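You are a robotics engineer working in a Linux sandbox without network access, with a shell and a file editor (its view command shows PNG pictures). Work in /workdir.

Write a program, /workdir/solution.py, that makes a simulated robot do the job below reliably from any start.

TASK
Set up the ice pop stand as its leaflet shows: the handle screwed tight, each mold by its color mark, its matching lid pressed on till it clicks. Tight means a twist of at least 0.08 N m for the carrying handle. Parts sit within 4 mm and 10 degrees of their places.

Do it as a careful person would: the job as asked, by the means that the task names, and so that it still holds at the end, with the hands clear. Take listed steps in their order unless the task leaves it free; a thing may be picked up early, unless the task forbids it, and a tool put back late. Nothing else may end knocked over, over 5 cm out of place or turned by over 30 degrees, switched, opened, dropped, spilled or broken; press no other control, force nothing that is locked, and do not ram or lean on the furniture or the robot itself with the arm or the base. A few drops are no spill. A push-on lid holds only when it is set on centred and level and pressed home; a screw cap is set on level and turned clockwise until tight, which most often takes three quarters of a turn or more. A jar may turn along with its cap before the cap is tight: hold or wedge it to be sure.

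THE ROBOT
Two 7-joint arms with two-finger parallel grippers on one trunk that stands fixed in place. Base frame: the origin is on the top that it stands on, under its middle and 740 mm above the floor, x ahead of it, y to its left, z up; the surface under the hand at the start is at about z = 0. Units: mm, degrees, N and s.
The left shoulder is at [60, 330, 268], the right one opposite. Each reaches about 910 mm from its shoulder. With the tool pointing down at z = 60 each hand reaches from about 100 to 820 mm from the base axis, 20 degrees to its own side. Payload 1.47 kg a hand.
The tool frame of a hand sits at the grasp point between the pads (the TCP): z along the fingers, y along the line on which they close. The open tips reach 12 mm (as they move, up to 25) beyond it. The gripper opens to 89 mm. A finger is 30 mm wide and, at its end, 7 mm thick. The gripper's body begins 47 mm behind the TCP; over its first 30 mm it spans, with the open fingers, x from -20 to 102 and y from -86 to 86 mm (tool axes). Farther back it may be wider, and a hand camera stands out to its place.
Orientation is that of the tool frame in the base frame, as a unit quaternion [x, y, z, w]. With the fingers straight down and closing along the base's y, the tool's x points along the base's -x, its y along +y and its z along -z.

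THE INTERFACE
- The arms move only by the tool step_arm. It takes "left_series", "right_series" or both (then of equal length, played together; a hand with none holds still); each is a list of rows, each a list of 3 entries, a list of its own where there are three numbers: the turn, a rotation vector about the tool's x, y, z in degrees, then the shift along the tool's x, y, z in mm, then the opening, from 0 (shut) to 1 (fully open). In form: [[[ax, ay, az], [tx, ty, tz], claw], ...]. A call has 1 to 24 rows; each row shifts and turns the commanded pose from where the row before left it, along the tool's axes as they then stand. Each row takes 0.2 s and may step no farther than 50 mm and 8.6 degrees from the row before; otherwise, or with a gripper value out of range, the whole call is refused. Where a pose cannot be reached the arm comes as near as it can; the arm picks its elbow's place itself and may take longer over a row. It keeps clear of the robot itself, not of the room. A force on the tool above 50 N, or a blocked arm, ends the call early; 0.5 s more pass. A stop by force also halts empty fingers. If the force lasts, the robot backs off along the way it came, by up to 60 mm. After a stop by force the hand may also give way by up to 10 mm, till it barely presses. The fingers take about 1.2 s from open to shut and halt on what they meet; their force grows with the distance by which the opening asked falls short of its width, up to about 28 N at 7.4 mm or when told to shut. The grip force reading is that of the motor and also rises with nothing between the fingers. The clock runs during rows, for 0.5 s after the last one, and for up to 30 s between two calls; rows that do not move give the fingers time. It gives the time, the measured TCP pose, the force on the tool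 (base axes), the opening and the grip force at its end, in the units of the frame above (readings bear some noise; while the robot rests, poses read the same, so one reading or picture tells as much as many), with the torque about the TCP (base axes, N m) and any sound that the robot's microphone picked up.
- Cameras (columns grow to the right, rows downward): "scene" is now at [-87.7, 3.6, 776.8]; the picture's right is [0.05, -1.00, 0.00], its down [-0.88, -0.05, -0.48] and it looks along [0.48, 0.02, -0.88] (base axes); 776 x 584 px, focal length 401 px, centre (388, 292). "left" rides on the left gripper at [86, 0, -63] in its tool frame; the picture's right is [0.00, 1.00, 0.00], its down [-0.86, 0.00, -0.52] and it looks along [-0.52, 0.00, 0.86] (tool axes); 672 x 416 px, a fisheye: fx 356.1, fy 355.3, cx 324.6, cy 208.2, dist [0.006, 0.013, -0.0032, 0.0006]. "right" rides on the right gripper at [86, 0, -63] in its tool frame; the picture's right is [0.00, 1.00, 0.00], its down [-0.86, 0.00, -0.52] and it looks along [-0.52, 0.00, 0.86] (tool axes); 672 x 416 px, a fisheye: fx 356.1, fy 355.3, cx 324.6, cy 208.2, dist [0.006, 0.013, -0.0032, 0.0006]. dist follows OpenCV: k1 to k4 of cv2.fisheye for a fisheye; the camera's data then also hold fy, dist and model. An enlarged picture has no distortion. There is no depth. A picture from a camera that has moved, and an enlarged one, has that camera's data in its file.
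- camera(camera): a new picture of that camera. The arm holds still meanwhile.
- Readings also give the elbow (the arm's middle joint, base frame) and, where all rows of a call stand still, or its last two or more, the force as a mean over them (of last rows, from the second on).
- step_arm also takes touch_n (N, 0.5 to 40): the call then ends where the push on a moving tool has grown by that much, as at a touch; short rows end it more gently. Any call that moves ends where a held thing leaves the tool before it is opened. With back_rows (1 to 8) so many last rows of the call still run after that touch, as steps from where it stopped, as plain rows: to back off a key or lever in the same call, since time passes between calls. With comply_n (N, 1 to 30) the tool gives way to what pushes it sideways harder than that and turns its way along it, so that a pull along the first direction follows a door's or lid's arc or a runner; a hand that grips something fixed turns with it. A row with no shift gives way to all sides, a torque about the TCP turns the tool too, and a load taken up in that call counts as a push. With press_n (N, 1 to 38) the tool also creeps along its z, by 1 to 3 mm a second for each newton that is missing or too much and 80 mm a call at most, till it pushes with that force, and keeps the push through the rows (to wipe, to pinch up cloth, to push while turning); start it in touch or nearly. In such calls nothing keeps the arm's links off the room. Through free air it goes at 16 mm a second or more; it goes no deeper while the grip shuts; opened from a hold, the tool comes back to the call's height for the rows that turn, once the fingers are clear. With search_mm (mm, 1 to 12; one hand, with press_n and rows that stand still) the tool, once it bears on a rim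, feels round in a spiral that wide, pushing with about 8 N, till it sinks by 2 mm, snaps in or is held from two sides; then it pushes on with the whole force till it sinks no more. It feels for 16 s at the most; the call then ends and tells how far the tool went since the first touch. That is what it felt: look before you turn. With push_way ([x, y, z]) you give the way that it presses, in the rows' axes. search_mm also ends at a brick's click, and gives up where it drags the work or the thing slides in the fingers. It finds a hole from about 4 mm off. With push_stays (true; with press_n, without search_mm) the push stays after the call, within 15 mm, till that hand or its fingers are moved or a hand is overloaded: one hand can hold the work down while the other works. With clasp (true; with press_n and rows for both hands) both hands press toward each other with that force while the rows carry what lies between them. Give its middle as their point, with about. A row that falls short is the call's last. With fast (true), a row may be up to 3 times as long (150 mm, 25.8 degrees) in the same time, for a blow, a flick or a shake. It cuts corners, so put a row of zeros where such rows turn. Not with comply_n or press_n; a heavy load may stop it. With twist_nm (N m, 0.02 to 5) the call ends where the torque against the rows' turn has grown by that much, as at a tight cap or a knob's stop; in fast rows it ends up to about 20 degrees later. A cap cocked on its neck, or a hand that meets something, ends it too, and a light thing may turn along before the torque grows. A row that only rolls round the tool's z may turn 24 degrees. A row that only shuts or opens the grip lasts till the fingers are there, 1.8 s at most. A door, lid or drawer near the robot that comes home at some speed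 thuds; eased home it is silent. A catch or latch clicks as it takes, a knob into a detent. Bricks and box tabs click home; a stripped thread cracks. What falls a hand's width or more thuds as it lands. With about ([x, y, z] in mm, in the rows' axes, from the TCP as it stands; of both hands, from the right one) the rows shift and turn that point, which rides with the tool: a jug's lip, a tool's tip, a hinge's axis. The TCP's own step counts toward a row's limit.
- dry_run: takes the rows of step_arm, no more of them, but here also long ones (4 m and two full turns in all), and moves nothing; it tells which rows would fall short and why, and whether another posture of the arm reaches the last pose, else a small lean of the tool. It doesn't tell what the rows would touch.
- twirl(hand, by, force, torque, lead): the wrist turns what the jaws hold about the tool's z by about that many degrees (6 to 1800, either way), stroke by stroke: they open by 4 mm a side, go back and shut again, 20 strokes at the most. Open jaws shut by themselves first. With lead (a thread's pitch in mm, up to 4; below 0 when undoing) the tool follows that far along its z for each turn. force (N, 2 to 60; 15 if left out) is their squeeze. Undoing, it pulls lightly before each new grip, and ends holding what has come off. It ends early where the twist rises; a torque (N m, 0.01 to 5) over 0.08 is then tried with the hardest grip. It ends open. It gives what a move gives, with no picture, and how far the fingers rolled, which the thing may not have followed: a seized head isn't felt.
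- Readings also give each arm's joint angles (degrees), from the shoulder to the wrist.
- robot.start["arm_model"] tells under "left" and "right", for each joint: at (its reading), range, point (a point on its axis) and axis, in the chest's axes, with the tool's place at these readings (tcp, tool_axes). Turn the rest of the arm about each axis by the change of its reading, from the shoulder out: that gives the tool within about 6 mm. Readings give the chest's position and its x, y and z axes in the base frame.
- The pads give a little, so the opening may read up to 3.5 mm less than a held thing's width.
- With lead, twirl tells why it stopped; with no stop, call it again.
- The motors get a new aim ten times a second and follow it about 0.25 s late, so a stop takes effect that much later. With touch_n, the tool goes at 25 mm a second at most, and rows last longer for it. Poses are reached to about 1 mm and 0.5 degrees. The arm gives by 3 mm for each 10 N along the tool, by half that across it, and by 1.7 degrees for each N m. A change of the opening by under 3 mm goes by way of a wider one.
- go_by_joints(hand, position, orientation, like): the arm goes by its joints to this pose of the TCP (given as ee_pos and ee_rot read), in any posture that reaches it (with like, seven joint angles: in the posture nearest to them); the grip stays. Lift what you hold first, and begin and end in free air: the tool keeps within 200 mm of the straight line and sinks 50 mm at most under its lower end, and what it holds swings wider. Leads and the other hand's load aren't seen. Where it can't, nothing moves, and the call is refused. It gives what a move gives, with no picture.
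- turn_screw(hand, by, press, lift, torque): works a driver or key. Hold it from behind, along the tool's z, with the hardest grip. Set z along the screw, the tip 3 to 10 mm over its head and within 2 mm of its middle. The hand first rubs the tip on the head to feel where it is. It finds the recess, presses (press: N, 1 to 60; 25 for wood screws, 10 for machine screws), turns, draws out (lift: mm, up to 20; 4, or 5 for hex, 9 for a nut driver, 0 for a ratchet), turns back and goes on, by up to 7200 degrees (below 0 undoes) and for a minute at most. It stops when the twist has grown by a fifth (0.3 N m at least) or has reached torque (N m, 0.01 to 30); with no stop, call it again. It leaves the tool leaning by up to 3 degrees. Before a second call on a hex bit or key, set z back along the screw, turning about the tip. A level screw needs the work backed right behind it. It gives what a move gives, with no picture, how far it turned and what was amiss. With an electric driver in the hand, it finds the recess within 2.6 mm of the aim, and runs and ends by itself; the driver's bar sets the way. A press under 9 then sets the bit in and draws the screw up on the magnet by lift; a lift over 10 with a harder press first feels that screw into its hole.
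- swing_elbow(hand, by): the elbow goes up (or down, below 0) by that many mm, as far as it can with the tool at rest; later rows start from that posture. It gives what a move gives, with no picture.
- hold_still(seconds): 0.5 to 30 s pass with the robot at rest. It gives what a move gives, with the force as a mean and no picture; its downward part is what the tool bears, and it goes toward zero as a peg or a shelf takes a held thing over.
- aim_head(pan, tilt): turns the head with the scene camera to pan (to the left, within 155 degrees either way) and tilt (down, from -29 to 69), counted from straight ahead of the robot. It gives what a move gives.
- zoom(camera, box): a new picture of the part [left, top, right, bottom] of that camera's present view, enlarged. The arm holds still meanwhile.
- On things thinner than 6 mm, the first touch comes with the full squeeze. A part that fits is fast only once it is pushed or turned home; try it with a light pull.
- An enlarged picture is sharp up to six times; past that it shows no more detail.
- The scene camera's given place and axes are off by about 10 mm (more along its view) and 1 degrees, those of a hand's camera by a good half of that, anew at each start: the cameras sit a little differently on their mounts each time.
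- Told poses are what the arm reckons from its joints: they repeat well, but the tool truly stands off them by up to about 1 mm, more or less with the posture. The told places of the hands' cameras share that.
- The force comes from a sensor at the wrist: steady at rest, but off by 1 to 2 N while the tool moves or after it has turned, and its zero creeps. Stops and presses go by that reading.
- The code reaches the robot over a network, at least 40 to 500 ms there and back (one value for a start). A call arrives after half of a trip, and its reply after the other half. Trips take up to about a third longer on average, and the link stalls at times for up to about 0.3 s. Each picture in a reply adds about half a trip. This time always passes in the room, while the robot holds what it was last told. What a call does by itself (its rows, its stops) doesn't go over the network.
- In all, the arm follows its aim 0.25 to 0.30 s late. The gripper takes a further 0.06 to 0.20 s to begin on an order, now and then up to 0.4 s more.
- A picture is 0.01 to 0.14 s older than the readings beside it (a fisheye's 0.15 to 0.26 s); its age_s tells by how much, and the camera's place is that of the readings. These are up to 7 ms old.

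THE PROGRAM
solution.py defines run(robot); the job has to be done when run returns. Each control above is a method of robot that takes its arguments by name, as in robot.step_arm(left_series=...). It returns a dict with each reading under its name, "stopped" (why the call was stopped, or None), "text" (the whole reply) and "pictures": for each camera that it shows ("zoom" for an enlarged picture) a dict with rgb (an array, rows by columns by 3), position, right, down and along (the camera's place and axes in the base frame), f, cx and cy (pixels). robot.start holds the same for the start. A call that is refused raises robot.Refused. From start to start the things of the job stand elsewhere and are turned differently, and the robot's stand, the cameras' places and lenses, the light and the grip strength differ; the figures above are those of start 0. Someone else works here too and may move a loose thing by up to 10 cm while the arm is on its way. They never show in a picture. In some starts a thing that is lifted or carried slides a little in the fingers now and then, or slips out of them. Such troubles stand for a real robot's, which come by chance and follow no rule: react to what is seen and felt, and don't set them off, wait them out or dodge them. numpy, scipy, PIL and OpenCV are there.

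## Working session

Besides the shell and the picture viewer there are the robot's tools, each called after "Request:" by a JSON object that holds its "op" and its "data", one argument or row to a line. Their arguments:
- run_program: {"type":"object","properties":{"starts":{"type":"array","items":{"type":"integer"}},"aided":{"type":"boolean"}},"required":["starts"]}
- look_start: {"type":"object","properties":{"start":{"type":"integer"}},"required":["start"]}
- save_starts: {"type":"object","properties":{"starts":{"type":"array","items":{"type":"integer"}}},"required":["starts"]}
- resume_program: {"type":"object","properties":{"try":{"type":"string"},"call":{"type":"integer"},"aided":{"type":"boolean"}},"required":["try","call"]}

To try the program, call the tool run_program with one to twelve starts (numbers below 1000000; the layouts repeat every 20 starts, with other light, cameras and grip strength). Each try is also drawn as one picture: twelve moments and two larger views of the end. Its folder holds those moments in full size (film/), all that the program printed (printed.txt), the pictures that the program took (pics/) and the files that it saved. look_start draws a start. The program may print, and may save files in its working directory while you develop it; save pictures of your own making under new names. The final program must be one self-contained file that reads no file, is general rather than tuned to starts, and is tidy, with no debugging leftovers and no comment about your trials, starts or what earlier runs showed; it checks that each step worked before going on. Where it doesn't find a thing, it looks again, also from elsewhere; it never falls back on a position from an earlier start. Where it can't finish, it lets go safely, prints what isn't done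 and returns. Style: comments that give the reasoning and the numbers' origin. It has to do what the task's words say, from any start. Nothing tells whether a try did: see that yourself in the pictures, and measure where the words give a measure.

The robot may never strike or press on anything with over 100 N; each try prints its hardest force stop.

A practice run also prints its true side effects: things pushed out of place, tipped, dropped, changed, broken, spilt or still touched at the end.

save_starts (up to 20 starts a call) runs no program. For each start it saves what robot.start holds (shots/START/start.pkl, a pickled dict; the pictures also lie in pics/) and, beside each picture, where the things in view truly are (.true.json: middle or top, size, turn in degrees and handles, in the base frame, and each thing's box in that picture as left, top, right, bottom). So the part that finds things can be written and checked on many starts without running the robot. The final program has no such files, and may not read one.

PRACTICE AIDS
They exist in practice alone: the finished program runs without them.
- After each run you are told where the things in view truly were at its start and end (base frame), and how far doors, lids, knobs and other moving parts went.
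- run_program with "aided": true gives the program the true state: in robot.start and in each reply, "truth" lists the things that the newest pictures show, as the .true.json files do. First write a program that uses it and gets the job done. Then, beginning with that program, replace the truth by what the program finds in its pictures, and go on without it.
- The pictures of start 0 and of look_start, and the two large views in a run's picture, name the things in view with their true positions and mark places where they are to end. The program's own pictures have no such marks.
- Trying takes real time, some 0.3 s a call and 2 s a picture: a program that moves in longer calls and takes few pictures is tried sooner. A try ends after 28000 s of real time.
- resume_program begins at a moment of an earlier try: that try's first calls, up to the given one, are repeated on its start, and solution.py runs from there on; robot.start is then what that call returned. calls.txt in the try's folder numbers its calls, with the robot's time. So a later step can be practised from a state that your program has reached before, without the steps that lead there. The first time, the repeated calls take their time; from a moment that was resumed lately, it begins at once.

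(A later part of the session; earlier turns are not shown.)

```bash
cd /workdir && cat src/70_plan.py
```

```text
# ---------------------------------------------------------------------------
# Choosing grasps
# ---------------------------------------------------------------------------

# Heights along a part: where the pads' middle goes when it is taken by its top end, to be fitted,
# or from the side, which leaves that end free for the other hand.
END_HOLD = {"mold": -6.0, "lid": 29.0, "handle": 137.0}
END_WIDTH = {"mold": 46.0, "lid": 22.0, "handle": 32.0}
SIDE_HOLD = {"mold": -55.0, "lid": -30.0, "handle": 70.0}
SIDE_WIDTH = {"mold": (42.0, 22.0), "lid": (11.0, 3.0), "handle": (12.0, 12.0)}     # along y, along x
# The way into the seat as (outward from the handle, up). It begins above the fitted parts, and a
# lid's plate, which would graze the knob, keeps outward till it is below it.
WAY_IN = {"mold": ((4, 100), (4, 60), (0, SLOT_DEPTH + 10), (0, 3)),
          "lid": ((7, 117), (7, STICK_LENGTH + 8), (7, 28), (0, 14), (0, 0)),
          "handle": ((0, 70), (0, STUD_HEIGHT + 8), (0, 0))}
AIR = 14.0      # the fingers come this much wider than a part
LOOSE = 7.0     # and let go this much wider: fitted molds are only 20 mm apart
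BEST_FIT = 9.0  # the merit of a fitting with 6 mm of room all round and a good view


class Grasp:
    """The tool's pose in a part's frame, the width between the pads, and how little it is liked."""

    def __init__(self, tool, width, cost, at_end):
        self.tool, self.hold = tool, inverse(tool)
        self.width, self.cost, self.at_end = width, cost, at_end


def end_grasps(kind):
    """From the top end. A leaning hand keeps its body off the handle, 32 mm from the slots."""
    choices = {"handle": itertools.product(range(0, 360, 45), (0,), (0,)),
               "mold": itertools.product((0, 180), (15, 20, -15, -22), (0, 5)),
               "lid": itertools.product((0, 180), (12, 20, -15, -22), (0,))}[kind]
    return [Grasp(shift(z=END_HOLD[kind] + higher) @ pointing_down(yaw, lean) @ shift(z=-PAD_MIDDLE),
                  END_WIDTH[kind], 0.1 * abs(lean) + 0.2 * higher, True) for yaw, lean, higher in choices]


def side_grasps(part, floor=-np.inf):
    """From the side; leaning or rolled, they can get by a neighbour."""
    grasps = []
    for side, yaw, lean, roll in itertools.product(range(0, 360, 90), (0, 180), (0, 15, -15, 30, -30, 50, -50),
                                                   (0, 8, -8, 14, -14)):
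        width = SIDE_WIDTH[part.kind][side // 90 % 2]
        tool = (shift(z=SIDE_HOLD[part.kind]) @ turn(z=side) @ turn(y=90) @ turn(x=roll) @ pointing_down(yaw, lean)
                @ shift(z=8 - fingertip(width)))
        # The tips reach 8 mm past the axis, or as far as the floor lets them.
        tips = min(lowest(part.pose @ tool @ hand_boxes(opening)[:2]) for opening in (width, width + AIR))
        back = max(0.0, floor + 2.5 - tips) / max(0.5, -(part.pose @ tool)[2, 2])
        if back < 10:
            # With the camera on the side of the top end, it sees the other hand come.
            cost = 0.1 * abs(lean) + 0.25 * abs(roll) + (yaw == 180) + (width < SIDE_WIDTH[part.kind][0])
            grasps.append(Grasp(tool @ shift(z=-back), width, cost, False))
    return grasps


class Planner(Survey):
    """Picks, among many grasps and poses, those with room round them that the arms can reach."""

    def __init__(self, robot):
        super().__init__(robot)
        self.failed_grasps = []     # tool poses at which a pick went wrong

    def base_of(self, part):
        """What a part is fitted to."""
        return self.molds[part.colour] if part.kind == "lid" else self.stand

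    def seat(self, part):
        """The part's pose when it is fitted, but for half turns."""
        if part.kind == "lid":
            return self.molds[part.colour].pose
        if part.kind == "handle":
            return self.stand.pose
        row, column = self.seats[part.colour]
        return self.stand.pose @ shift(row * SLOT_ROW, column * SEAT_PITCH, MOLD_LENGTH - SLOT_DEPTH)

    def outward(self, part):
        return self.stand.pose[:3, 0] * self.seats.get(part.colour, (0,))[0]

    def way_in(self, part, hold, yaw):
        """The tool's poses on the way into the seat."""
        last = self.seat(part) @ turn(z=yaw) @ inverse(hold)
        return [shift(*(out * self.outward(part) + (0, 0, up))) @ last for out, up in WAY_IN[part.kind]]

    def room_on(self, way, part, hold):
        """The least gap round a hand and its part on the way into the seat, and as it lets go."""
        return self.hand_room([way[0]] + stepped(way[0], way[1:], 10), END_WIDTH[part.kind] + LOOSE,
                              [part, self.base_of(part), self.stand], hold @ part.solid, STAND_TOP)

    def plan_fit(self, arm, part, hold):
        """The best turn of a held part in its seat: (merit, yaw), or None if it is not held for that."""
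        pads = carry(inverse(hold), (0, 0, PAD_MIDDLE)) - (0, 0, END_HOLD[part.kind])
        if angle_between(hold[:3, 2], (0, 0, -1)) > 40 or np.abs(pads).max() > 15:
            return None
        options = []
        for yaw in (range(0, 360, 45) if part.kind == "handle" else (0, 180)):
            way = self.way_in(part, hold, yaw)
            room = self.room_on(way, part, hold)
            # From the outer side the camera sees the seat past the handle and the other row.
            facing = way[-1][:3, 0] @ (self.stand.pose[:3, 0] if part.kind == "handle" else self.outward(part))
            options.append((min(room, 6) + 3 * (abs(facing) if part.kind == "handle" else facing), room, yaw, way))
        for merit, room, yaw, way in sorted(options, key=lambda option: -option[0]):
            if room > 1.5 and self.reach(arm, way):
                return merit, yaw
        return None

    def plan_pick(self, part):
        """The hand and grasp to take a part with: by its top end if that leads to the seat."""
        options, floor = [], carry(part.pose, np.concatenate(part.shape))[:, 2].min()
        for grasp in end_grasps(part.kind) + side_grasps(part, floor):
            tool = part.pose @ grasp.tool
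            if angle_between(tool[:3, 2], (0, 0, -1)) < 50:
                poses = [shift(z=up) @ tool for up in range(90, -1, -15)]
                room = min(self.hand_room(poses, opening, [part], floor=floor)
                           for opening in (grasp.width + AIR, grasp.width))
                failures = sum(distance(tool, failed) < 15 and angle_between(tool[:3, 2], failed[:3, 2]) < 12
                               for failed in self.failed_grasps)
                if room > 1.0:
                    merit = min(room, 9) - grasp.cost + 20 * grasp.at_end - 6 * failures
                    options += [(merit + 0.02 * arm.sign * tool[1, 3], arm, grasp, poses) for arm in self.arms]
        best, takeovers = None, {}
        for merit, arm, grasp, poses in sorted(options, key=lambda option: -option[0]):
            if best and best[0] >= merit + BEST_FIT:
                break
            if grasp.at_end:
                fitting = self.plan_fit(arm, part, grasp.hold)
            else:
                if arm not in takeovers:
                    fittings = [self.plan_fit(self.other(arm), part, end.hold) for end in end_grasps(part.kind)]
                    takeovers[arm] = max(filter(None, fittings), default=None)
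                fitting = takeovers[arm]
            if fitting and (not best or merit + fitting[0] > best[0]) and self.reach(arm, poses):
                best = merit + fitting[0], arm, grasp
        if not best:
            raise Trouble(f"there is no room to take the {part.name}")
        return best[1:]

    def plan_handover(self, giver):
        """Where a part changes hands: the giver's pose, and the taker's grasp.

        That is by the top end. If the giver has that end but the part has slid, it is taken by
        the side, to be given back.
        """
        part, taker = giver.load, self.other(giver)
        given, options = inverse(giver.hold), []
        going = [given @ shift(z=-back) @ hand_boxes(giver.width + AIR) for back in (0, 25, 50)]
        for grasp in end_grasps(part.kind) + [grasp for grasp in side_grasps(part) if grasp.cost < 2]:
            room = gap([grasp.tool @ shift(z=-back) @ hand_boxes(grasp.width + AIR) for back in (0, 25, 50)], going)
            fitting = room > 3 and (self.plan_fit(taker, part, grasp.hold) if grasp.at_end else (-BEST_FIT, None))
            if fitting:
                options.append((fitting[0] + min(room, 10) / 2 - grasp.cost, grasp))
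        places = sorted(itertools.product((200, 250, 300), (210, 130), (0, 25, -25), (0, 15, -15)),
                        key=lambda p: p[0] / 50 - p[1] / 100 + abs(p[2]) / 30 + abs(p[3]) / 15)
        for _, grasp in sorted(options, key=lambda option: -option[0]):
            # The hands come from above like the arms of a V, each from its own side.
            up, across = -given[:3, 2] - grasp.tool[:3, 2], (grasp.tool[:3, 2] - given[:3, 2]) * giver.sign
            frame = shift(*part.middle(np.eye(4)))
            frame[:3, :3] = np.transpose([v / np.linalg.norm(v) for v in (np.cross(across, up), across, up)])
            for height, side, yaw, tip in places:
                pose = shift(320, side * giver.sign, height) @ turn(z=yaw) @ turn(x=tip) @ inverse(frame)
                gives = [pose @ given @ shift(z=-back) for back in (0, 60)]
                takes = [pose @ grasp.tool @ shift(z=-back) for back in (60, 0)]
                if self.hand_room(gives + takes, 60, [part]) < 20:
                    continue
                giving, taking = self.reach(giver, gives), self.reach(taker, takes)
                if giving and taking and self.arm_room(taker, takes[:1], taking[:1], gives[0], giving[0]) > 10:
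                    return gives[0], grasp
        raise Trouble(f"there is no room to pass the {part.name} over")
```

```bash
cd /workdir && cat src/80_job.py
```

```text
# ---------------------------------------------------------------------------
# The job
# ---------------------------------------------------------------------------

ATTEMPTS = 6            # at one part
THREAD_PITCH = 1.25     # the stud is an M8
TWIST = 0.15            # N m: about twice what counts as tight


class Job(Planner):

    # -- Taking parts

    def pick(self, part):
        arm, grasp = self.plan_pick(part)
        self.retire(self.other(arm))
        self.grip(arm, grasp.width + AIR)
        self.travel(arm, shift(z=85) @ part.pose @ grasp.tool)
        # Look from above and once more from just over it: someone may have moved it meanwhile.
        planned = part.pose
        for heights in ((42,), (36, 0)):
            if not self.sight(part, [self.look(arm, corners_of(part, 20))], (3, 3, 0.7, 0.1, 0.1, 3)):
                raise Trouble(f"the {part.name} is no longer there")
            if distance(part.pose, planned) > 6:
                raise Trouble(f"the {part.name} is not quite where it was")
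            goal = part.pose @ grasp.tool
            short = self.feel(arm, *[shift(z=up) @ goal for up in heights])
            if short > 5:
                break
        if short > 5 or not self.take(arm, part, grasp):
            self.failed_grasps.append(goal)
            self.move(arm, shift(z=60) @ arm.pose)
            raise Trouble(f"the fingers did not get round the {part.name}")
        part.home = part.pose
        self.move(arm, shift(z=90) @ arm.pose)
        return arm

    def take(self, arm, part, grasp):
        """Shut the fingers on a part, which centres it; if its width is wrong, open them again."""
        self.grip(arm, 0.0)
        if abs(arm.width - grasp.width) > min(4.5, grasp.width / 2):
            self.grip(arm, grasp.width + AIR)
            return False
        hold = inverse(arm.pose) @ part.pose
        arm.load, arm.hold, arm.held_width = part, shift(y=-(hold @ grasp.tool)[1, 3]) @ hold, arm.width
        return True

    def hand_over(self, giver):
        part, taker = giver.load, self.other(giver)
        place, grasp = self.plan_handover(giver)
        self.travel(giver, place)
        self.grip(taker, grasp.width + AIR + 4)
        self.travel(taker, part.pose @ grasp.tool @ shift(z=-60))
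        self.sight_load(giver, [self.look(giver), self.look(taker)])
        goal = part.pose @ grasp.tool
        way = [goal @ shift(z=-back) for back in (50, 25, 0)]
        if gap(np.array(way)[:, None] @ hand_boxes(taker.width), giver.hand()) < 1.5 or not taker.follow(way, taker.joints):
            raise Trouble(f"the {part.name} has slid in the {giver.side} hand")
        short = self.feel(taker, *way)
        try:
            self.check_load(giver)
            if short > 5 or not self.take(taker, part, grasp):
                raise Trouble(f"the fingers did not get round the {part.name}")
        except Trouble:
            self.move(taker, taker.pose @ shift(z=-60))
            raise
        giver.load = None
        self.grip(giver, giver.width + AIR)
        self.move(giver, giver.pose @ shift(z=-60))
        self.retire(giver)
        self.check_load(taker)
        return taker

    def put_back(self, arm):
        """Set a held part down where it was picked up: as it lay there, or else upright."""
        part = arm.load
        floor = carry(part.home, np.concatenate(part.shape))[:, 2].min()
        spot = *part.middle(part.home)[:2], floor
        for pose in [part.home, part.home @ turn(z=180)] + [resting(part, spot, (0, 0), yaw) for yaw in range(0, 360, 45)]:
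            way = [shift(z=up) @ pose @ inverse(arm.hold) for up in (90, 45, 0)]
            if self.hand_room(way, arm.width + LOOSE, [part], floor=floor) > 0 and self.reach(arm, way):
                break
        else:   # in any attitude, as it is held
            way = [shift(*spot[:2], z) @ pointing_down(90 * arm.sign) for z in (260, 0)]
        self.retire(self.other(arm))
        self.travel(arm, way[0])
        self.feel(arm, shift(z=-10) @ way[-1], force=4.0)
        arm.load = None
        self.grip(arm, arm.width + LOOSE)
        self.move(arm, shift(z=80) @ arm.pose)

    # -- Fitting them

    def line_up(self, arm, yaw):
        """Look at the seat and the held part in one picture; gives the way in as it then is."""
        part, view = arm.load, self.look(arm)
        if not self.sight(self.stand, [view], FLAT):
            raise Trouble("the stand is not where it was")
        self.sight_load(arm, [view])
        if part.kind == "lid" and not self.sight(self.base_of(part), [view], (1.5, 1.5, 0.1, 0.3, 0.3, 2), LIKELY):
            raise Trouble(f"the {part.colour} mold is not seen in its slot")
        way = self.way_in(part, arm.hold, yaw)
        if self.room_on(way, part, arm.hold) < 0.5 or not arm.follow(stepped(arm.pose, way[1:], 20), arm.joints):
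            raise Trouble(f"the {part.name} has slid in the {arm.side} hand")
        return way

    def back_out(self, arm, part, up):
        """Straight up out of the seat, then outward past the handle's knob."""
        self.move(arm, shift(z=30) @ arm.pose, shift(*(6 * self.outward(part) + (0, 0, up))) @ arm.pose)

    def let_go(self, arm):
        """Leave a part in its seat, and look whether it sits there."""
        part, arm.load = arm.load, None
        self.grip(arm, arm.width + LOOSE)
        self.back_out(arm, part, 70)
        part.pose = self.seat(part)
        self.confirm(part, [self.look(arm)])

    def confirm(self, part, views):
        """Count a part as fitted if views show it within 4 mm and 6 degrees of its seat."""
        seat = self.seat(part)
        seen = self.sight(part, views, (1.5, 1.5, 1.5, 2, 2, 2), LIKELY)
        part.fitted = seen and distance(part.pose, seat) < 4 and angle_between(part.pose[:3, 2], seat[:3, 2]) < 6
        if not part.fitted:
            raise Trouble(f"the {part.name} is not seen in its place")
        part.pose = seat

    def seat_mold(self, arm, yaw):
        mold = arm.load
        self.ease(arm, *self.line_up(arm, yaw)[1:3])
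        way = self.line_up(arm, yaw)
        # Only from deep in its slot does a mold drop home rather than topple.
        if self.feel(arm, shift(z=-4) @ way[2], way[3], force=8.0) > 6:
            raise Trouble(f"the {mold.name} stuck on its way into the slot")
        self.let_go(arm)

    def press_lid(self, arm, yaw):
        lid = arm.load
        self.ease(arm, self.line_up(arm, yaw)[1])
        way = self.line_up(arm, yaw)
        self.ease(arm, shift(z=-3) @ way[1], *way[2:4])
        clicks = self.clicks
        # A lid that is set on right clicks under a light touch; at 30 N its tab slides in the fingers.
        for force in (5, 10, 16):
            self.feel(arm, shift(z=-6) @ way[4], force=force, stride=2.0)
            if self.clicks > clicks:
                self.let_go(arm)
                return
        raise Trouble(f"the {lid.name} did not click")

    def hold_stand(self, helper, worker_poses):
        """Press on one end of the stand with shut fingers, leaning well away from the handle."""
        options = []
        for end, yaw, lean in itertools.product((1, -1), (0, 25, -25, 50, -50), (50, 42)):
            # The camera is on the upper, inner side; the tips' outer corner touches.
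            place = shift(0, 80 * end) @ turn(z=90 * end + yaw) @ pointing_down(0, -lean) @ shift(16, 0, -fingertip(0))
            poses = [shift(z=up) @ self.stand.pose @ place for up in (70, 40, 0)]
            room = min(self.hand_room(poses, 0, [self.stand, self.handle], floor=0),
                       gap(poses[-1] @ hand_boxes(0), np.array(worker_poses)[:, None] @ hand_boxes(48)))
            options.append((min(room, 12) - 0.1 * abs(yaw) + 0.05 * helper.sign * poses[0][1, 3], room, place, poses))
        for _, room, place, poses in sorted(options, key=lambda option: -option[0]):
            if room > 5 and self.reach(helper, poses):
                break
        else:
            raise Trouble("there is no room to hold the stand")
        self.grip(helper, 0.0)
        self.travel(helper, poses[0])
        if not self.sight(self.stand, [self.look(helper)], FLAT):
            raise Trouble("the stand is not where it was")
        self.ease(helper, shift(z=10) @ self.stand.pose @ place)
        if not 2 < self.feel(helper, shift(z=-8) @ self.stand.pose @ place, force=3.0, stride=2.0) < 13:
            raise Trouble("the fingers did not meet the stand")
        self.call("step_arm", **{f"{helper.side}_series": [[[0, 0, 0], [0, 0, 0], 0.0]] * 4}, press_n=10,
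                  push_stays=True, push_way=(helper.pose[:3, :3].T @ (0, 0, -1)).tolist())

    def stud_views(self):
        """The stud and what is just over it, enlarged, from both hands."""
        near = carry(self.stand.pose, grid(1, 1, 1, 1) * (22, 22, 30) + (0, 0, 25))
        views = [self.look(arm, near) for arm in self.arms]
        for view in views:
            self.pin_to_stand(view)
        return views

    def set_on_stud(self, arm, yaw):
        """Lower the socket over the stud; tells whether it went on.

        It has under 1 mm of play, which is about how well a move lands, so this may take a few
        goes. Once on, it sinks 7 mm to where the thread begins.
        """
        handle = arm.load
        self.ease(arm, self.line_up(arm, yaw)[1])
        for go in range(8):
            self.sight_load(arm, self.stud_views())
            way = self.way_in(handle, arm.hold, yaw)
            if distance(arm.pose, way[1]) < 0.6 + 0.3 * go or go == 7:
                self.feel(arm, shift(z=(way[2] - arm.pose)[2, 3]) @ arm.pose, force=3.0, stride=2.0)
                if (handle.pose - self.stand.pose)[2, 3] < STUD_HEIGHT - 4:
                    return True
            if go < 7:
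                self.move(arm, way[1])
        return False

    def screw_handle(self, arm, yaw):
        handle = arm.load
        on = self.set_on_stud(arm, yaw)
        # The wrist turns about the tool's axis. If the handle has slid off that, and the stud
        # holds it up, take it anew.
        square = shift(z=END_HOLD["handle"] + 4) @ self.stand.pose @ pointing_down(heading(arm.pose) - heading(self.stand.pose))
        square = square @ shift(z=-PAD_MIDDLE)
        slid = np.linalg.norm((square - arm.pose)[:2, 3]) > 2 or misturn(square, arm.pose) > 2
        if slid and not on:
            raise Trouble("the handle did not go onto the stud")
        arm.load, handle.pose = None, self.seat(handle)
        if slid:
            self.grip(arm, END_WIDTH["handle"] + AIR)
            self.move(arm, square)
        for _ in range(4):      # it takes three turns
            stop = self.call("twirl", hand=arm.side, by=720, torque=TWIST, lead=THREAD_PITCH)["stopped"] or ""
            if "torque" in stop:
                break
        arm.opening = arm.width
        seen = self.sight(handle, self.stud_views(), (0.5, 0.5, 2, 0.5, 0.5, 0.1))
        if "torque" in stop and seen and distance(handle.pose, self.stand.pose) < 2.5:
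            handle.pose, handle.fitted = self.seat(handle), True
            self.back_out(arm, handle, 70)
            return
        if stop:    # it has stuck above its seat
            self.call("twirl", hand=arm.side, by=-1440, lead=-THREAD_PITCH)
            self.grip(arm, END_WIDTH["handle"] + AIR)
        raise Trouble("the handle did not screw home")

    # -- The whole

    def fit(self, part):
        """One attempt at a part, from wherever it is now."""
        arm = next((arm for arm in self.arms if arm.load is part), None)
        if not arm:
            if part.pose is None:
                self.hunt(part)
            arm = self.pick(part)
        for handovers in range(3):
            fitting = self.plan_fit(arm, part, arm.hold)
            if fitting or handovers == 2:
                break
            arm = self.hand_over(arm)
        if not fitting:
            raise Trouble(f"there is no room to fit the {part.name}")
        yaw, helper = fitting[1], self.other(arm)
        try:
            if part is self.handle:
                last = self.way_in(part, arm.hold, yaw)[-1]
                self.hold_stand(helper, [last @ turn(z=roll) for roll in range(0, 360, 15)])
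            self.travel(arm, self.way_in(part, arm.hold, yaw)[0])
            {"handle": self.screw_handle, "mold": self.seat_mold, "lid": self.press_lid}[part.kind](arm, yaw)
        except Trouble:
            if arm.pose[2, 3] < 230:
                self.back_out(arm, part, 90)
            raise
        finally:
            if helper.pose[2, 3] < 100:
                self.move(helper, shift(z=70) @ helper.pose)

    def persist(self, part):
        """Attempts at a part, with a look round after each trouble."""
        for attempt in range(ATTEMPTS):
            try:
                if attempt:
                    self.look_round()
                    # A grip that has failed twice is given up for a new one.
                    for arm in self.arms:
                        if arm.load and attempt % 3 == 0:
                            self.put_back(arm)
                            self.look_round()
                self.fit(part)
                return
            except Trouble as trouble:
                print(f"Trouble: {trouble}.")
        for arm in self.arms:
            if arm.load:
                self.put_back(arm)

    def finish(self):
        """The handle, the molds and the lids, in the leaflet's order."""
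        for part in self.parts[1:]:
            if not part.fitted and (part.kind != "lid" or self.base_of(part).fitted):
                self.persist(part)
        for arm in self.arms:
            self.retire(arm)


def run(robot):
    job = Job(robot)
    for _ in range(3):
        try:
            job.survey()
            break
        except Trouble as trouble:
            print(f"Trouble: {trouble}.")
    job.finish()
    left = [part.name for part in job.parts[1:] if not part.fitted]
    print("Not done: " + ", ".join(left) if left else "All parts are fitted.")
```

```bash
cd /workdir && cat dev/spy.py dev/full.py dev/show.py dev/refit.py dev/resume.py dev/build.sh; ls runs; nproc; free -g
```

```text
# ---- dev wrapper -----------------------------------------------------------
import pickle, time, functools, traceback
np.set_printoptions(precision=1, suppress=True, linewidth=220)
SPY = dict(views=[], truth=None, t=0, calls=0, n=0)
def _truth_update(tr):
    if not tr: return
    old = SPY.setdefault('tr', [])
    SPY['truth'] = tr
def _wrap(cls, name, after=None, before=None):
    f = getattr(cls, name)
    @functools.wraps(f)
    def g(*a, **k):
        if before: before(*a, **k)
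        r = f(*a, **k)
        if after: after(r, *a, **k)
        return r
    setattr(cls, name, g)
class SpyRobot:
    def __init__(s, robot):
        s._r = robot; s.start = robot.start; s.Refused = robot.Refused; _truth_update(robot.start.get('truth'))
    def __getattr__(s, name):
        f = getattr(s._r, name)
        def g(**k):
            SPY['calls'] += 1
            r = f(**k); SPY['t'] = r.get('t', SPY['t'])
            if r.get('pictures'): _truth_update(r.get('truth'))
            extra = [l for l in r['text'].split('\n') if not any(l.startswith(p) for p in ('t:', 'left_', 'right_', 'chest', 'head pan', 'left joints', 'right joints', 'stopped'))] if name not in ('camera', 'zoom') else []
            if r['stopped'] or extra:
                h = k.get('hand') or ('left' if 'left_series' in k else 'right')
                print(f"   [{SPY['calls']} t{SPY['t']:.0f}] {name} {h} {np.array(r[h+'_ee_pos'])} F{np.array(r[h+'_wrist_force'])} w{r[h+'_grip_width']} {(r['stopped'] or '').replace('the force on the tool changed by as much as was asked','TOUCH').split('; the commanded')[0][:150]} {' | '.join(extra)[:200]}")
            return r
        return g
def _after_take(view, cam, *a, **k):
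    view.index = len(SPY['views']); view.cam = cam.name; view.truth = SPY['truth']
    p = {k: v for k, v in view.picture.items() if k != 'rgb'}
    SPY['views'].append(dict(p=p, jpg=cv2.imencode('.jpg', view.picture['rgb'], [1, 97, cv2.IMWRITE_JPEG_SAMPLING_FACTOR, cv2.IMWRITE_JPEG_SAMPLING_FACTOR_444])[1], cam=cam.name, mount=view.mount, white=cam.white, error=cam.error, hands=view.hands, truth=SPY['truth'], call=SPY['calls']))
_wrap(Camera, 'take', _after_take)
def _kind(shape):
    return next((k for k, v in SHAPES.items() if v is shape), 'slots' if shape is SLOTS else 'rack')
def _vs_truth(kind, pose, truth):
    names = dict(stand='pop stand', mold='pop mold', lid='stick lid', handle='carrying handle')
    if not truth or kind not in names: return ''
    c = carry(pose, (0, 0, dict(stand=-12.5, mold=-42.5, lid=-9, handle=71.5)[kind]))
    ts = [t for t in truth if t['name'] == names[kind]]
    if not ts: return ''
    t = min(ts, key=lambda t: np.linalg.norm(c - t['centre']))
    return f"err{c - t['centre']} tilt {angle_between(pose[:3, 2], (0, 0, 1)):.0f}/{t['tilt']}"
DEPTH = [0]
def _log_fit(name):
    f = getattr(Finder, name)
    def g(self, *a, **k):
        DEPTH[0] += 1; t0 = time.process_time()
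        try: r = f(self, *a, **k)
        finally: DEPTH[0] -= 1
        if not DEPTH[0]:
            kind = _kind(self.shape); v = self.views[-1]
            SPY.setdefault('fits', []).append(dict(kind=kind, colour=self.colour, views=[x.index for x in self.views], pose=r[1], support=r[0], way=self.in_the_way, args=a, kw=k, fn=name, origins=[(x.origin, x.axes) for x in self.views]))
            print(f"   fit{len(SPY['fits'])-1} {kind} {self.colour} v{v.index}({v.cam[0]}{len(self.views)}) s{r[0]:.2f} {r[1][:3, 3]} h{heading(r[1]):.0f} {_vs_truth(kind, r[1], v.truth)} {time.process_time()-t0:.1f}s")
        return r
    setattr(Finder, name, g)
_log_fit('fit'); _log_fit('best')
def checkpoint(job):
    SPY.setdefault('ckpt', {})[SPY['calls']] = dict(parts=[(p.pose, p.fitted, p.home) for p in job.parts], fixtures=job.fixtures, seats=job.seats,
        cams={k: (c.white, c.error) for k, c in job.cameras.items()}, extra={k: v for k, v in vars(job).items() if k in ('rack',)},
        arms=[(a.opening, job.parts.index(a.load) if a.load else None, a.hold) for a in job.arms])
def restore(robot, state, call):
    robot.start['pictures'] = {h: robot.camera(camera=h)['pictures'][h] for h in ('left', 'right')}
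    job = Job(robot)
    for p, s in zip(job.parts, state['parts']): p.pose, p.fitted, p.home = s[0], s[1], s[-1]
    job.fixtures, job.seats = state['fixtures'], state['seats']; vars(job).update(state['extra'])
    for k, (w, e) in state['cams'].items(): job.cameras[k].white, job.cameras[k].error = w, e
    for a, (o, l, h) in zip(job.arms, state['arms']): a.opening, a.load, a.hold, a.held_width = o, job.parts[l] if l is not None else None, h, a.width
    SPY['calls'] += call
    return job
def trace(cls, *names):
    for name in names:
        def before(self, *a, _n=name, **k):
            print(f"[{SPY['calls']} t{SPY['t']:.0f}] {_n}", *[getattr(x, 'side', None) or getattr(x, 'name', '') for x in a])
            if _n in ('pick', 'hand_over', 'hunt', 'look_round', 'hold_stand'): checkpoint(self)
        if hasattr(cls, name): _wrap(cls, name, before=before)
_cal = calibrate
def calibrate(*a):
    r = _cal(*a); print('   calibrate', r[0][:3], (r[0][3:]).round(2).tolist(), r[1][:3, 3], f'h{heading(r[1]):.1f} slack {r[2]:.1f}'); return r
def spied(f):
    def run(robot):
        t0 = time.time()
        try: f(SpyRobot(robot))
        except Exception: print('\n'.join(l[:160] for l in traceback.format_exc().split('\n') if l.strip(' ^~'))[-900:])
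        finally:
            pickle.dump(dict(views=SPY['views'], fits=SPY.get('fits'), ckpt=SPY.get('ckpt')), open('spy.pkl', 'wb'))
            print(f"END calls {SPY['calls']} views {len(SPY['views'])} t {SPY['t']:.0f} cpu {time.process_time():.0f} real {time.time()-t0:.0f}")
    return run
trace(Job, 'pick', 'hand_over', 'seat_mold', 'press_lid', 'screw_handle', 'hold_stand', 'hunt', 'put_back', 'look_round', 'locate')
run = spied(run)
# show.py RUN f12 f13 v3 ... : overlays of fits / plain views
from t1 import *
import glob
def load(run):
    return pickle.load(open(glob.glob(f'/workdir/runs/{run}*/spy.pkl')[0],'rb'))
def view(D,i):
    d=D['views'][i]; v=View(dict(d['p'],rgb=cv2.imdecode(d['jpg'],1)),d['mount'],d['white'],d['error'],d['hands']); v.truth=d['truth']; v.index=i; v.cam=d['cam']; return v
def finder(D,k):
    f=D['fits'][k]; V=[view(D,i) for i in f['views']]
    for v,(o,a) in zip(V,f['origins']): v.origin,v.axes=o,a
    shape=SHAPES.get(f['kind']) or (f['kind']=='slots' and SLOTS) or [SHAPES['lid'][0]+(x,y,0) for x,y in RACK_PLACES]
    return f,Finder(V,shape,f['colour'],f['way'])
def bgr(v): return (np.clip(v.picture['rgb']/v.picture['rgb'].mean()*.45,0,1)**.8*255).astype(np.uint8)[:,:,::-1].copy()
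def overlay(F,v,pose,m=30,size=420):
    uv=v.project(carry(pose,np.concatenate(F.shape))); H,W=v.image.shape[:2]
    a=np.clip(uv.min(0)-m,0,[W-20,H-20]).astype(int); b=np.clip(uv.max(0)+m,a+20,[W,H]).astype(int)
    s=size/max(b-a); im=cv2.resize(bgr(v)[a[1]:b[1],a[0]:b[0]],None,fx=s,fy=s,interpolation=cv2.INTER_CUBIC)
    pts,n,f,c=F.edges(v,pose,max(2,.6*v.pixels_per_mm(pose[:3,3])))
    for u,ok in zip(v.project(pts),c>.3): cv2.circle(im,tuple(np.round(((u-a)*s-.5)*8).astype(int)),7,(0,255,0) if ok else (0,0,255),-1,cv2.LINE_AA,3)
    return im
if __name__=='__main__':
    D=load(sys.argv[1]); ims=[]; size=420
    for a in sys.argv[2:]:
        if a[0]=='s': size=int(a[1:]); continue
        if a[0]=='v':
            im=bgr(view(D,int(a[1:]))); s=size/max(im.shape); out=[cv2.resize(im,None,fx=s,fy=s,interpolation=cv2.INTER_AREA)]
        else:
            f,F=finder(D,int(a[1:])); out=[overlay(F,v,f['pose'],size=size) for v in (F.views[-2:] if a[0]=='f' else F.views)]
        for im in out: cv2.putText(im,a,(2,14),0,.5,(0,255,255)); ims.append(im)
    sheet(ims,min(len(ims),max(1,1700//size)),'/workdir/pics/a.png')
# refit.py RUN [first last]: redo logged fits with the present code
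from show import *
D=load(sys.argv[1]); a,b=(int(sys.argv[2]),int(sys.argv[3])) if len(sys.argv)>2 else (0,999)
names=dict(stand='pop stand', mold='pop mold', lid='stick lid', handle='carrying handle')
def err(kind,pose,truth):
    ts=[t for t in truth or [] if t['name']==names.get(kind)]
    if not ts: return ''
    c=carry(pose,(0,0,dict(stand=-12.5,mold=-42.5,lid=-9,handle=71.5)[kind])); t=min(ts,key=lambda t:np.linalg.norm(c-t['centre']))
    return f"{(c-t['centre']).round(1)} {angle_between(pose[:3,2],(0,0,1))-t['tilt']:.0f}"
for k in range(a,min(b+1,len(D['fits']))):
    f,F=finder(D,k); s,p=getattr(F,f['fn'])(*f['args'],**f['kw'])
    print(k,f['kind'],f['colour'],f"{f['support']:.2f}->{s:.2f}",err(f['kind'],f['pose'],F.views[-1].truth),err(f['kind'],p,F.views[-1].truth),'d',(p-f['pose'])[:3,3].round(1),rotation_vector(inverse(f['pose'])@p).round(1))
# resume.py RUN CALL [body-file]: builds solution.py that restores the checkpoint and runs body (default: go on with the job)
import sys,pickle,glob,base64,os
D=pickle.load(open(glob.glob(f'/workdir/runs/{sys.argv[1]}*/spy.pkl')[0],'rb')); c=int(sys.argv[2])
body=open(sys.argv[3]).read() if len(sys.argv)>3 else "def body(job):\n    job.finish()\n"
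open('/workdir/dev/_res.py','w').write(body+f"\nimport base64\n@spied\ndef run(robot):\n    body(restore(robot, pickle.loads(base64.b64decode({base64.b64encode(pickle.dumps(D['ckpt'][c]))!r})), {c}))\n")
os.system('bash /workdir/dev/build.sh dev/spy.py dev/full.py dev/_res.py')
#!/bin/bash
cd /workdir; cat src/*.py "$@" > solution.py; cat src/*.py > dev/sol.py; python3 -m py_compile solution.py
002_start0
003_start0
004_start0
005_start6
006_start6
007_start6
008_start6
009_start6
010_start6
011_start14
012_start6
013_start6
014_start6
015_start6
016_start21
016_start34
016_start45
2
               total        used        free      shared  buff/cache   available
Mem:               3           0           3           0           0           3
Swap:              0           0           0
```

```bash
cd /workdir && grep -nE "lid|Trouble" runs/016_start34/printed.txt | sed -n 1,140p | cut -c1-170
```

```text
3:   fit2 lid yellow v0(s1) s0.62 [460.5 102.3  79.9] h-0 err[-17.5  19.3  -0.1] tilt 0/0 0.0s
4:   fit3 lid blue v0(s1) s0.68 [461.1 -45.5  79.9] h-0 err[-16.9  23.5  -0.1] tilt 0/0 0.0s
5:   fit4 lid pink v0(s1) s0.62 [395.6  28.   80. ] h0 err[-14.4  21.   -0. ] tilt 0/0 0.0s
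6:   fit5 lid purple v0(s1) s0.72 [460.6  28.3  79.9] h1 err[-17.4  21.3  -0.1] tilt 0/0 0.0s
7:   fit6 lid black v0(s1) s0.72 [395.3 -46.6  80. ] h-0 err[-14.7  22.4   0. ] tilt 0/0 0.0s
8:   fit7 lid green v0(s1) s0.78 [394.9 101.6  80. ] h0 err[-15.1  18.7  -0. ] tilt 0/0 0.0s
23:   fit19 lid yellow v9(s9) s0.81 [476.3  82.5  80.3] h-1 err[-1.7 -0.5  0.3] tilt 0/0 0.3s
24:   fit20 lid blue v9(s9) s0.94 [477.2 -68.9  80.1] h2 err[-0.8  0.2  0.1] tilt 0/0 0.3s
25:   fit21 lid pink v9(s9) s0.92 [410.    7.   79.9] h0 err[ 0.1  0.  -0.1] tilt 0/0 0.4s
26:   fit22 lid purple v9(s9) s0.94 [476.7   6.8  80.4] h0 err[-1.3 -0.1  0.4] tilt 0/0 0.3s
27:   fit23 lid black v9(s9) s0.97 [409.7 -68.7  80. ] h1 err[-0.3  0.3  0. ] tilt 0/0 0.4s
28:   fit24 lid green v9(s9) s0.96 [409.6  82.4  79.8] h-0 err[-0.3 -0.6 -0.2] tilt 1/0 0.4s
61:Trouble: the yellow mold is no longer there.
73:   fit59 lid yellow v22(s1) s0.70 [475.5  82.5  80.2] h-0 err[-2.4 -0.5  0.2] tilt 0/0 0.0s
74:   fit60 lid yellow v22(s1) s0.70 [475.5  82.5  80.2] h-0 err[-2.4 -0.5  0.2] tilt 0/0 0.1s
75:   fit61 lid blue v22(s1) s0.72 [476.5 -68.6  80.1] h1 err[-1.5  0.5  0.1] tilt 0/0 0.0s
76:   fit62 lid blue v22(s1) s0.72 [476.5 -68.6  80.1] h1 err[-1.5  0.5  0.1] tilt 0/0 0.1s
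77:   fit63 lid pink v22(s1) s0.72 [408.8   6.8  79.8] h0 err[-1.2 -0.2 -0.2] tilt 0/0 0.0s
78:   fit64 lid pink v22(s1) s0.75 [408.7   6.8  79.8] h2 err[-1.2 -0.2 -0.2] tilt 0/0 0.1s
79:   fit65 lid purple v22(s1) s0.72 [475.6   7.   80.3] h1 err[-2.4  0.   0.3] tilt 0/0 0.0s
80:   fit66 lid purple v22(s1) s0.72 [475.6   7.   80.3] h1 err[-2.4  0.   0.3] tilt 0/0 0.1s
81:   fit67 lid black v22(s1) s0.75 [408.6 -68.8  79.9] h1 err[-1.4  0.3 -0.1] tilt 0/0 0.0s
82:   fit68 lid green v22(s1) s0.75 [408.1  82.4  79.7] h0 err[-1.8 -0.6 -0.3] tilt 1/0 0.0s
86:Trouble: the yellow mold is no longer there.
98:   fit81 lid yellow v24(s1) s0.70 [475.6  82.5  80.2] h0 err[-2.4 -0.5  0.2] tilt 0/0 0.0s
99:   fit82 lid yellow v24(s1) s0.70 [475.2  82.5  80.2] h3 err[-2.7 -0.5  0.2] tilt 0/0 0.1s
100:   fit83 lid blue v24(s1) s0.72 [476.5 -68.6  80. ] h1 err[-1.4  0.4  0. ] tilt 0/0 0.0s
101:   fit84 lid blue v24(s1) s0.75 [476.3 -68.7  80. ] h-1 err[-1.7  0.3  0. ] tilt 0/0 0.1s
102:   fit85 lid pink v24(s1) s0.72 [408.9   6.7  79.7] h0 err[-1.1 -0.3 -0.3] tilt 0/0 0.0s
103:   fit86 lid pink v24(s1) s0.75 [408.8   6.8  79.7] h2 err[-1.1 -0.2 -0.3] tilt 0/0 0.1s
104:   fit87 lid purple v24(s1) s0.72 [475.6   7.   80.3] h1 err[-2.3 -0.   0.3] tilt 0/0 0.0s
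105:   fit88 lid purple v24(s1) s0.72 [475.6   7.   80.3] h1 err[-2.3 -0.   0.3] tilt 0/0 0.1s
106:   fit89 lid black v24(s1) s0.75 [408.7 -68.8  79.8] h0 err[-1.3  0.3 -0.2] tilt 0/0 0.0s
107:   fit90 lid green v24(s1) s0.78 [408.2  82.4  79.6] h1 err[-1.7 -0.6 -0.4] tilt 1/0 0.0s
111:Trouble: the yellow mold is not quite where it was.
122:   fit102 lid yellow v26(s1) s0.70 [475.7  82.5  80.1] h0 err[-2.3 -0.5  0.1] tilt 0/0 0.0s
123:   fit103 lid yellow v26(s1) s0.72 [475.5  82.5  80.1] h1 err[-2.4 -0.5  0.1] tilt 0/0 0.1s
124:   fit104 lid blue v26(s1) s0.75 [476.6 -68.6  79.9] h1 err[-1.4  0.4 -0.1] tilt 0/0 0.0s
125:   fit105 lid pink v26(s1) s0.72 [408.9   6.8  79.6] h-0 err[-1.  -0.2 -0.4] tilt 0/0 0.0s
126:   fit106 lid pink v26(s1) s0.75 [408.8   6.8  79.6] h2 err[-1.1 -0.2 -0.4] tilt 0/0 0.1s
127:   fit107 lid purple v26(s1) s0.72 [475.7   6.9  80.2] h1 err[-2.3 -0.   0.2] tilt 0/0 0.0s
128:   fit108 lid purple v26(s1) s0.72 [475.7   7.   80.2] h1 err[-2.3 -0.   0.2] tilt 0/0 0.1s
129:   fit109 lid black v26(s1) s0.75 [408.7 -68.8  79.8] h0 err[-1.3  0.3 -0.2] tilt 0/0 0.0s
130:   fit110 lid green v26(s1) s0.75 [408.2  82.4  79.5] h1 err[-1.7 -0.6 -0.5] tilt 1/0 0.0s
200:[242 t646] pick yellow lid
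201:   fit162 lid yellow v69(l1) s1.00 [478.7  83.1  79.9] h0 err[ 0.7  0.1 -0.1] tilt 0/0 0.2s
202:   fit163 lid yellow v70(l1) s0.99 [478.7  83.   79.7] h-0 err[ 0.8 -0.  -0.3] tilt 0/0 0.2s
203:[252 t674] press_lid left 
205:   fit165 lid yellow v71(l1) s0.87 [201.8 -67.9 208.6] h124 err[-0.2  1.  -0.4] tilt 0/0 0.1s
208:   fit168 lid yellow v72(l1) s0.79 [201.1 -66.2 162.9] h123 err[-1.   0.8 -1.1] tilt 0/0 0.1s
211:Trouble: something is in the way of the left hand.
215:   fit172 lid blue v73(s1) s0.75 [476.6 -68.7  79.9] h1 err[-1.4  0.4 -0.1] tilt 0/0 0.0s
216:   fit173 lid pink v73(s1) s0.72 [409.    6.8  79.5] h-0 err[-1.  -0.2 -0.5] tilt 0/0 0.0s
217:   fit174 lid pink v73(s1) s0.72 [409.    6.8  79.5] h-0 err[-1.  -0.2 -0.5] tilt 0/0 0.1s
218:   fit175 lid purple v73(s1) s0.72 [475.8   7.   80.1] h1 err[-2.2 -0.   0.1] tilt 0/0 0.0s
219:   fit176 lid purple v73(s1) s0.72 [475.8   7.   80.1] h1 err[-2.2 -0.   0.1] tilt 0/0 0.1s
220:   fit177 lid black v73(s1) s0.75 [408.8 -68.8  79.7] h0 err[-1.2  0.3 -0.3] tilt 0/0 0.0s
221:   fit178 lid green v73(s1) s0.78 [408.3  82.5  79.5] h1 err[-1.6 -0.6 -0.5] tilt 1/0 0.0s
222:[261 t696] press_lid left 
224:   fit180 lid yellow v74(l1) s0.87 [198.8 -65.9 212.4] h123 err[-0.1  1.  -0.6] tilt 1/0 0.1s
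227:   fit183 lid yellow v75(l1) s0.83 [200.9 -66.  161.3] h123 err[-1.1  1.  -0.7] tilt 0/0 0.1s
230:Trouble: something is in the way of the left hand.
234:   fit187 lid blue v76(s1) s0.75 [476.6 -68.7  79.9] h1 err[-1.3  0.4 -0.1] tilt 0/0 0.0s
235:   fit188 lid pink v76(s1) s0.72 [409.    6.8  79.4] h-0 err[-0.9 -0.2 -0.6] tilt 0/0 0.0s
236:   fit189 lid pink v76(s1) s0.72 [409.    6.8  79.4] h-0 err[-0.9 -0.2 -0.6] tilt 0/0 0.1s
237:   fit190 lid purple v76(s1) s0.72 [475.8   6.9  80.1] h1 err[-2.2 -0.   0.1] tilt 0/0 0.0s
238:   fit191 lid purple v76(s1) s0.72 [475.8   6.9  80.1] h1 err[-2.2 -0.   0.1] tilt 0/0 0.1s
239:   fit192 lid black v76(s1) s0.75 [408.8 -68.8  79.6] h0 err[-1.1  0.2 -0.4] tilt 0/0 0.0s
240:   fit193 lid green v76(s1) s0.75 [408.3  82.5  79.4] h1 err[-1.6 -0.6 -0.6] tilt 1/0 0.0s
241:[269 t717] press_lid left 
243:   fit195 lid yellow v77(l1) s0.90 [199.3 -67.2 211.6] h124 err[-0.7  0.8 -0.4] tilt 1/0 0.1s
246:   fit198 lid yellow v78(l1) s0.83 [199.8 -64.9 162.8] h123 err[-1.1  1.2 -1.2] tilt 0/0 0.1s
249:   fit200 lid yellow v79(l1) s0.86 [196.9 -59.8  91.5] h-57 err[-0.2  1.4 -0.5] tilt 1/0 0.1s
250:[277 t732] pick blue lid
251:   fit201 lid blue v80(r1) s0.95 [478.3 -70.   79.8] h0 err[ 0.4 -1.  -0.2] tilt 0/0 0.2s
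252:   fit202 lid blue v81(r1) s0.99 [478.4 -69.6  79.4] h0 err[ 0.5 -0.5 -0.6] tilt 0/0 0.2s
253:[288 t764] press_lid right 
255:   fit204 lid blue v82(r1) s0.86 [255.5 -27.9 209.1] h123 err[-0.5  1.1 -0.9] tilt 0/0 0.1s
258:   fit207 lid blue v83(r1) s0.76 [255.2 -29.3 163.1] h124 err[-0.9  0.6 -0.9] tilt 1/0 0.1s
261:   fit209 lid blue v84(r1) s0.84 [252.6 -22.4  91.2] h-57 err[-0.5  0.7 -0.8] tilt 1/0 0.1s
262:[296 t779] pick pink lid
263:   fit210 lid pink v85(l1) s1.00 [409.7   6.6  79.3] h0 err[-0.3 -0.4 -0.7] tilt 0/0 0.2s
264:   fit211 lid pink v86(l1) s0.89 [409.5   6.5  79.2] h0 err[-0.5 -0.5 -0.8] tilt 0/0 0.3s
265:[306 t803] press_lid left 
267:   fit213 lid pink v87(l1) s0.90 [310.8   7.3 208.8] h-56 err[-1.2  0.4 -0.2] tilt 1/1 0.1s
270:   fit216 lid pink v88(l1) s0.82 [310.8   6.6 162.9] h-57 err[-0.2  0.7 -1.1] tilt 1/0 0.1s
273:Trouble: something is in the way of the left hand.
277:   fit220 lid purple v89(s1) s0.72 [475.8   7.   80.1] h1 err[-2.1 -0.   0.1] tilt 0/0 0.0s
278:   fit221 lid purple v89(s1) s0.72 [475.8   7.   80.1] h1 err[-2.1 -0.   0.1] tilt 0/0 0.1s
279:   fit222 lid black v89(s1) s0.75 [408.9 -68.8  79.6] h0 err[-1.1  0.2 -0.4] tilt 0/0 0.0s
280:   fit223 lid green v89(s1) s0.75 [408.4  82.4  79.3] h1 err[-1.5 -0.6 -0.7] tilt 1/0 0.0s
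281:[314 t820] press_lid left 
283:   fit225 lid pink v90(l1) s0.91 [311.5   6.5 208.8] h-56 err[-0.4  0.4 -0.2] tilt 1/1 0.1s
286:   fit228 lid pink v91(l1) s0.82 [311.8   7.4 161.5] h-57 err[-1.2  0.4 -1.5] tilt 0/0 0.1s
289:Trouble: something is in the way of the left hand.
293:   fit232 lid purple v92(s1) s0.72 [475.9   6.9  80. ] h1 err[-2.1 -0.1  0. ] tilt 0/0 0.0s
294:   fit233 lid purple v92(s1) s0.72 [475.9   6.9  80. ] h1 err[-2.1 -0.1  0. ] tilt 0/0 0.1s
295:   fit234 lid black v92(s1) s0.75 [408.9 -68.8  79.6] h0 err[-1.1  0.2 -0.4] tilt 0/0 0.0s
296:   fit235 lid green v92(s1) s0.75 [408.4  82.4  79.3] h1 err[-1.4 -0.6 -0.7] tilt 1/0 0.0s
297:[322 t837] press_lid left 
299:   fit237 lid pink v93(l1) s0.92 [311.3   6.3 210.1] h-57 err[-0.6  1.2 -0.9] tilt 1/1 0.1s
302:   fit240 lid pink v94(l1) s0.87 [311.5   7.7 162.2] h-57 err[-0.5  0.8 -0.8] tilt 0/0 0.1s
305:Trouble: something is in the way of the left hand.
309:   fit244 lid purple v95(s1) s0.72 [475.9   6.9  80. ] h1 err[-2.1 -0.   0. ] tilt 0/0 0.0s
310:   fit245 lid purple v95(s1) s0.72 [475.9   6.9  80. ] h1 err[-2.1 -0.   0. ] tilt 0/0 0.1s
311:   fit246 lid black v95(s1) s0.75 [408.9 -68.8  79.5] h0 err[-1.1  0.2 -0.5] tilt 0/0 0.0s
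312:   fit247 lid green v95(s1) s0.78 [408.5  82.5  79.2] h1 err[-1.4 -0.6 -0.8] tilt 1/0 0.0s
318:   fit250 lid pink v96(s1) s0.65 [407.9   5.   82.7] h0 err[-3.1 -1.   2.7] tilt 0/0 0.0s
319:   fit251 lid pink v96(s1) s0.78 [407.6   5.2  82.7] h2 err[-3.4 -0.8  2.7] tilt 0/0 0.1s
320:   fit252 lid purple v96(s1) s0.72 [475.9   6.9  80. ] h1 err[-2.  -0.1 -0. ] tilt 0/0 0.0s
321:   fit253 lid purple v96(s1) s0.72 [475.9   6.9  80. ] h1 err[-2.  -0.1 -0. ] tilt 0/0 0.1s
322:   fit254 lid black v96(s1) s0.75 [409.1 -69.   79.5] h0 err[-0.8  0.  -0.5] tilt 0/0 0.0s
323:   fit255 lid green v96(s1) s0.78 [408.6  82.4  79.2] h1 err[-1.3 -0.7 -0.8] tilt 1/0 0.0s
324:[335 t866] pick pink lid
325:   fit256 lid pink v97(l1) s0.89 [411.9   5.5  82.2] h0 err[ 1.  -0.5  2.2] tilt 0/0 0.2s
326:   fit257 lid pink v98(l1) s0.81 [411.9   5.   81.6] h1 err[ 0.9 -1.   1.6] tilt 0/0 0.2s
327:[344 t887] press_lid left 
329:   fit259 lid pink v99(l1) s0.88 [309.7   8.7 206.5] h-57 err[-0.2  0.7 -0.5] tilt 0/0 0.1s
332:   fit262 lid pink v100(l1) s0.80 [312.1   6.5 161.9] h-57 err[-0.8  0.6 -0.1] tilt 1/1 0.1s
335:Trouble: something is in the way of the left hand.
339:   fit266 lid purple v101(s1) s0.72 [476.    6.6  79.9] h1 err[-2.  -0.4 -0.1] tilt 0/0 0.0s
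340:   fit267 lid purple v101(s1) s0.72 [476.    6.6  79.9] h1 err[-2.  -0.4 -0.1] tilt 0/0 0.1s
341:   fit268 lid black v101(s1) s0.75 [409.2 -69.3  79.4] h0 err[-0.7 -0.3 -0.6] tilt 0/0 0.0s
342:   fit269 lid green v101(s1) s0.80 [408.5  82.   79.1] h1 err[-1.3 -1.  -0.9] tilt 1/0 0.0s
343:[352 t903] press_lid left 
345:   fit271 lid pink v102(l1) s0.92 [313.3   5.8 207.8] h-56 err[-0.6  0.6 -0.2] tilt 2/2 0.1s
348:   fit274 lid pink v103(l1) s0.81 [311.9   6.6 162.6] h-56 err[-1.   0.6 -0.4] tilt 0/0 0.1s
351:Trouble: something is in the way of the left hand.
355:   fit278 lid purple v104(s1) s0.72 [476.    6.6  79.9] h1 err[-2.  -0.4 -0.1] tilt 0/0 0.0s
356:   fit279 lid purple v104(s1) s0.72 [476.    6.6  79.9] h1 err[-2.  -0.4 -0.1] tilt 0/0 0.0s
357:   fit280 lid black v104(s1) s0.75 [409.3 -69.3  79.4] h0 err[-0.7 -0.3 -0.6] tilt 0/0 0.0s
358:   fit281 lid green v104(s1) s0.82 [408.6  82.   79.1] h1 err[-1.3 -1.  -0.9] tilt 1/0 0.0s
359:[360 t920] press_lid left 
361:   fit283 lid pink v105(l1) s0.91 [312.    6.2 209. ] h-56 err[-0.9  1.2 -1. ] tilt 0/0 0.1s
364:   fit286 lid pink v106(l1) s0.77 [312.    6.2 162.8] h-56 err[-1.   0.2 -1.2] tilt 0/0 0.1s
367:Trouble: something is in the way of the left hand.
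370:[369 t940] pick purple lid
371:   fit288 lid purple v107(r1) s0.93 [478.5   5.6  79.9] h0 err[ 0.5 -1.4 -0.1] tilt 0/0 0.2s
372:   fit289 lid purple v108(r1) s0.98 [478.4   5.7  79.5] h0 err[ 0.5 -1.3 -0.5] tilt 0/0 0.2s
373:[379 t965] press_lid right 
```

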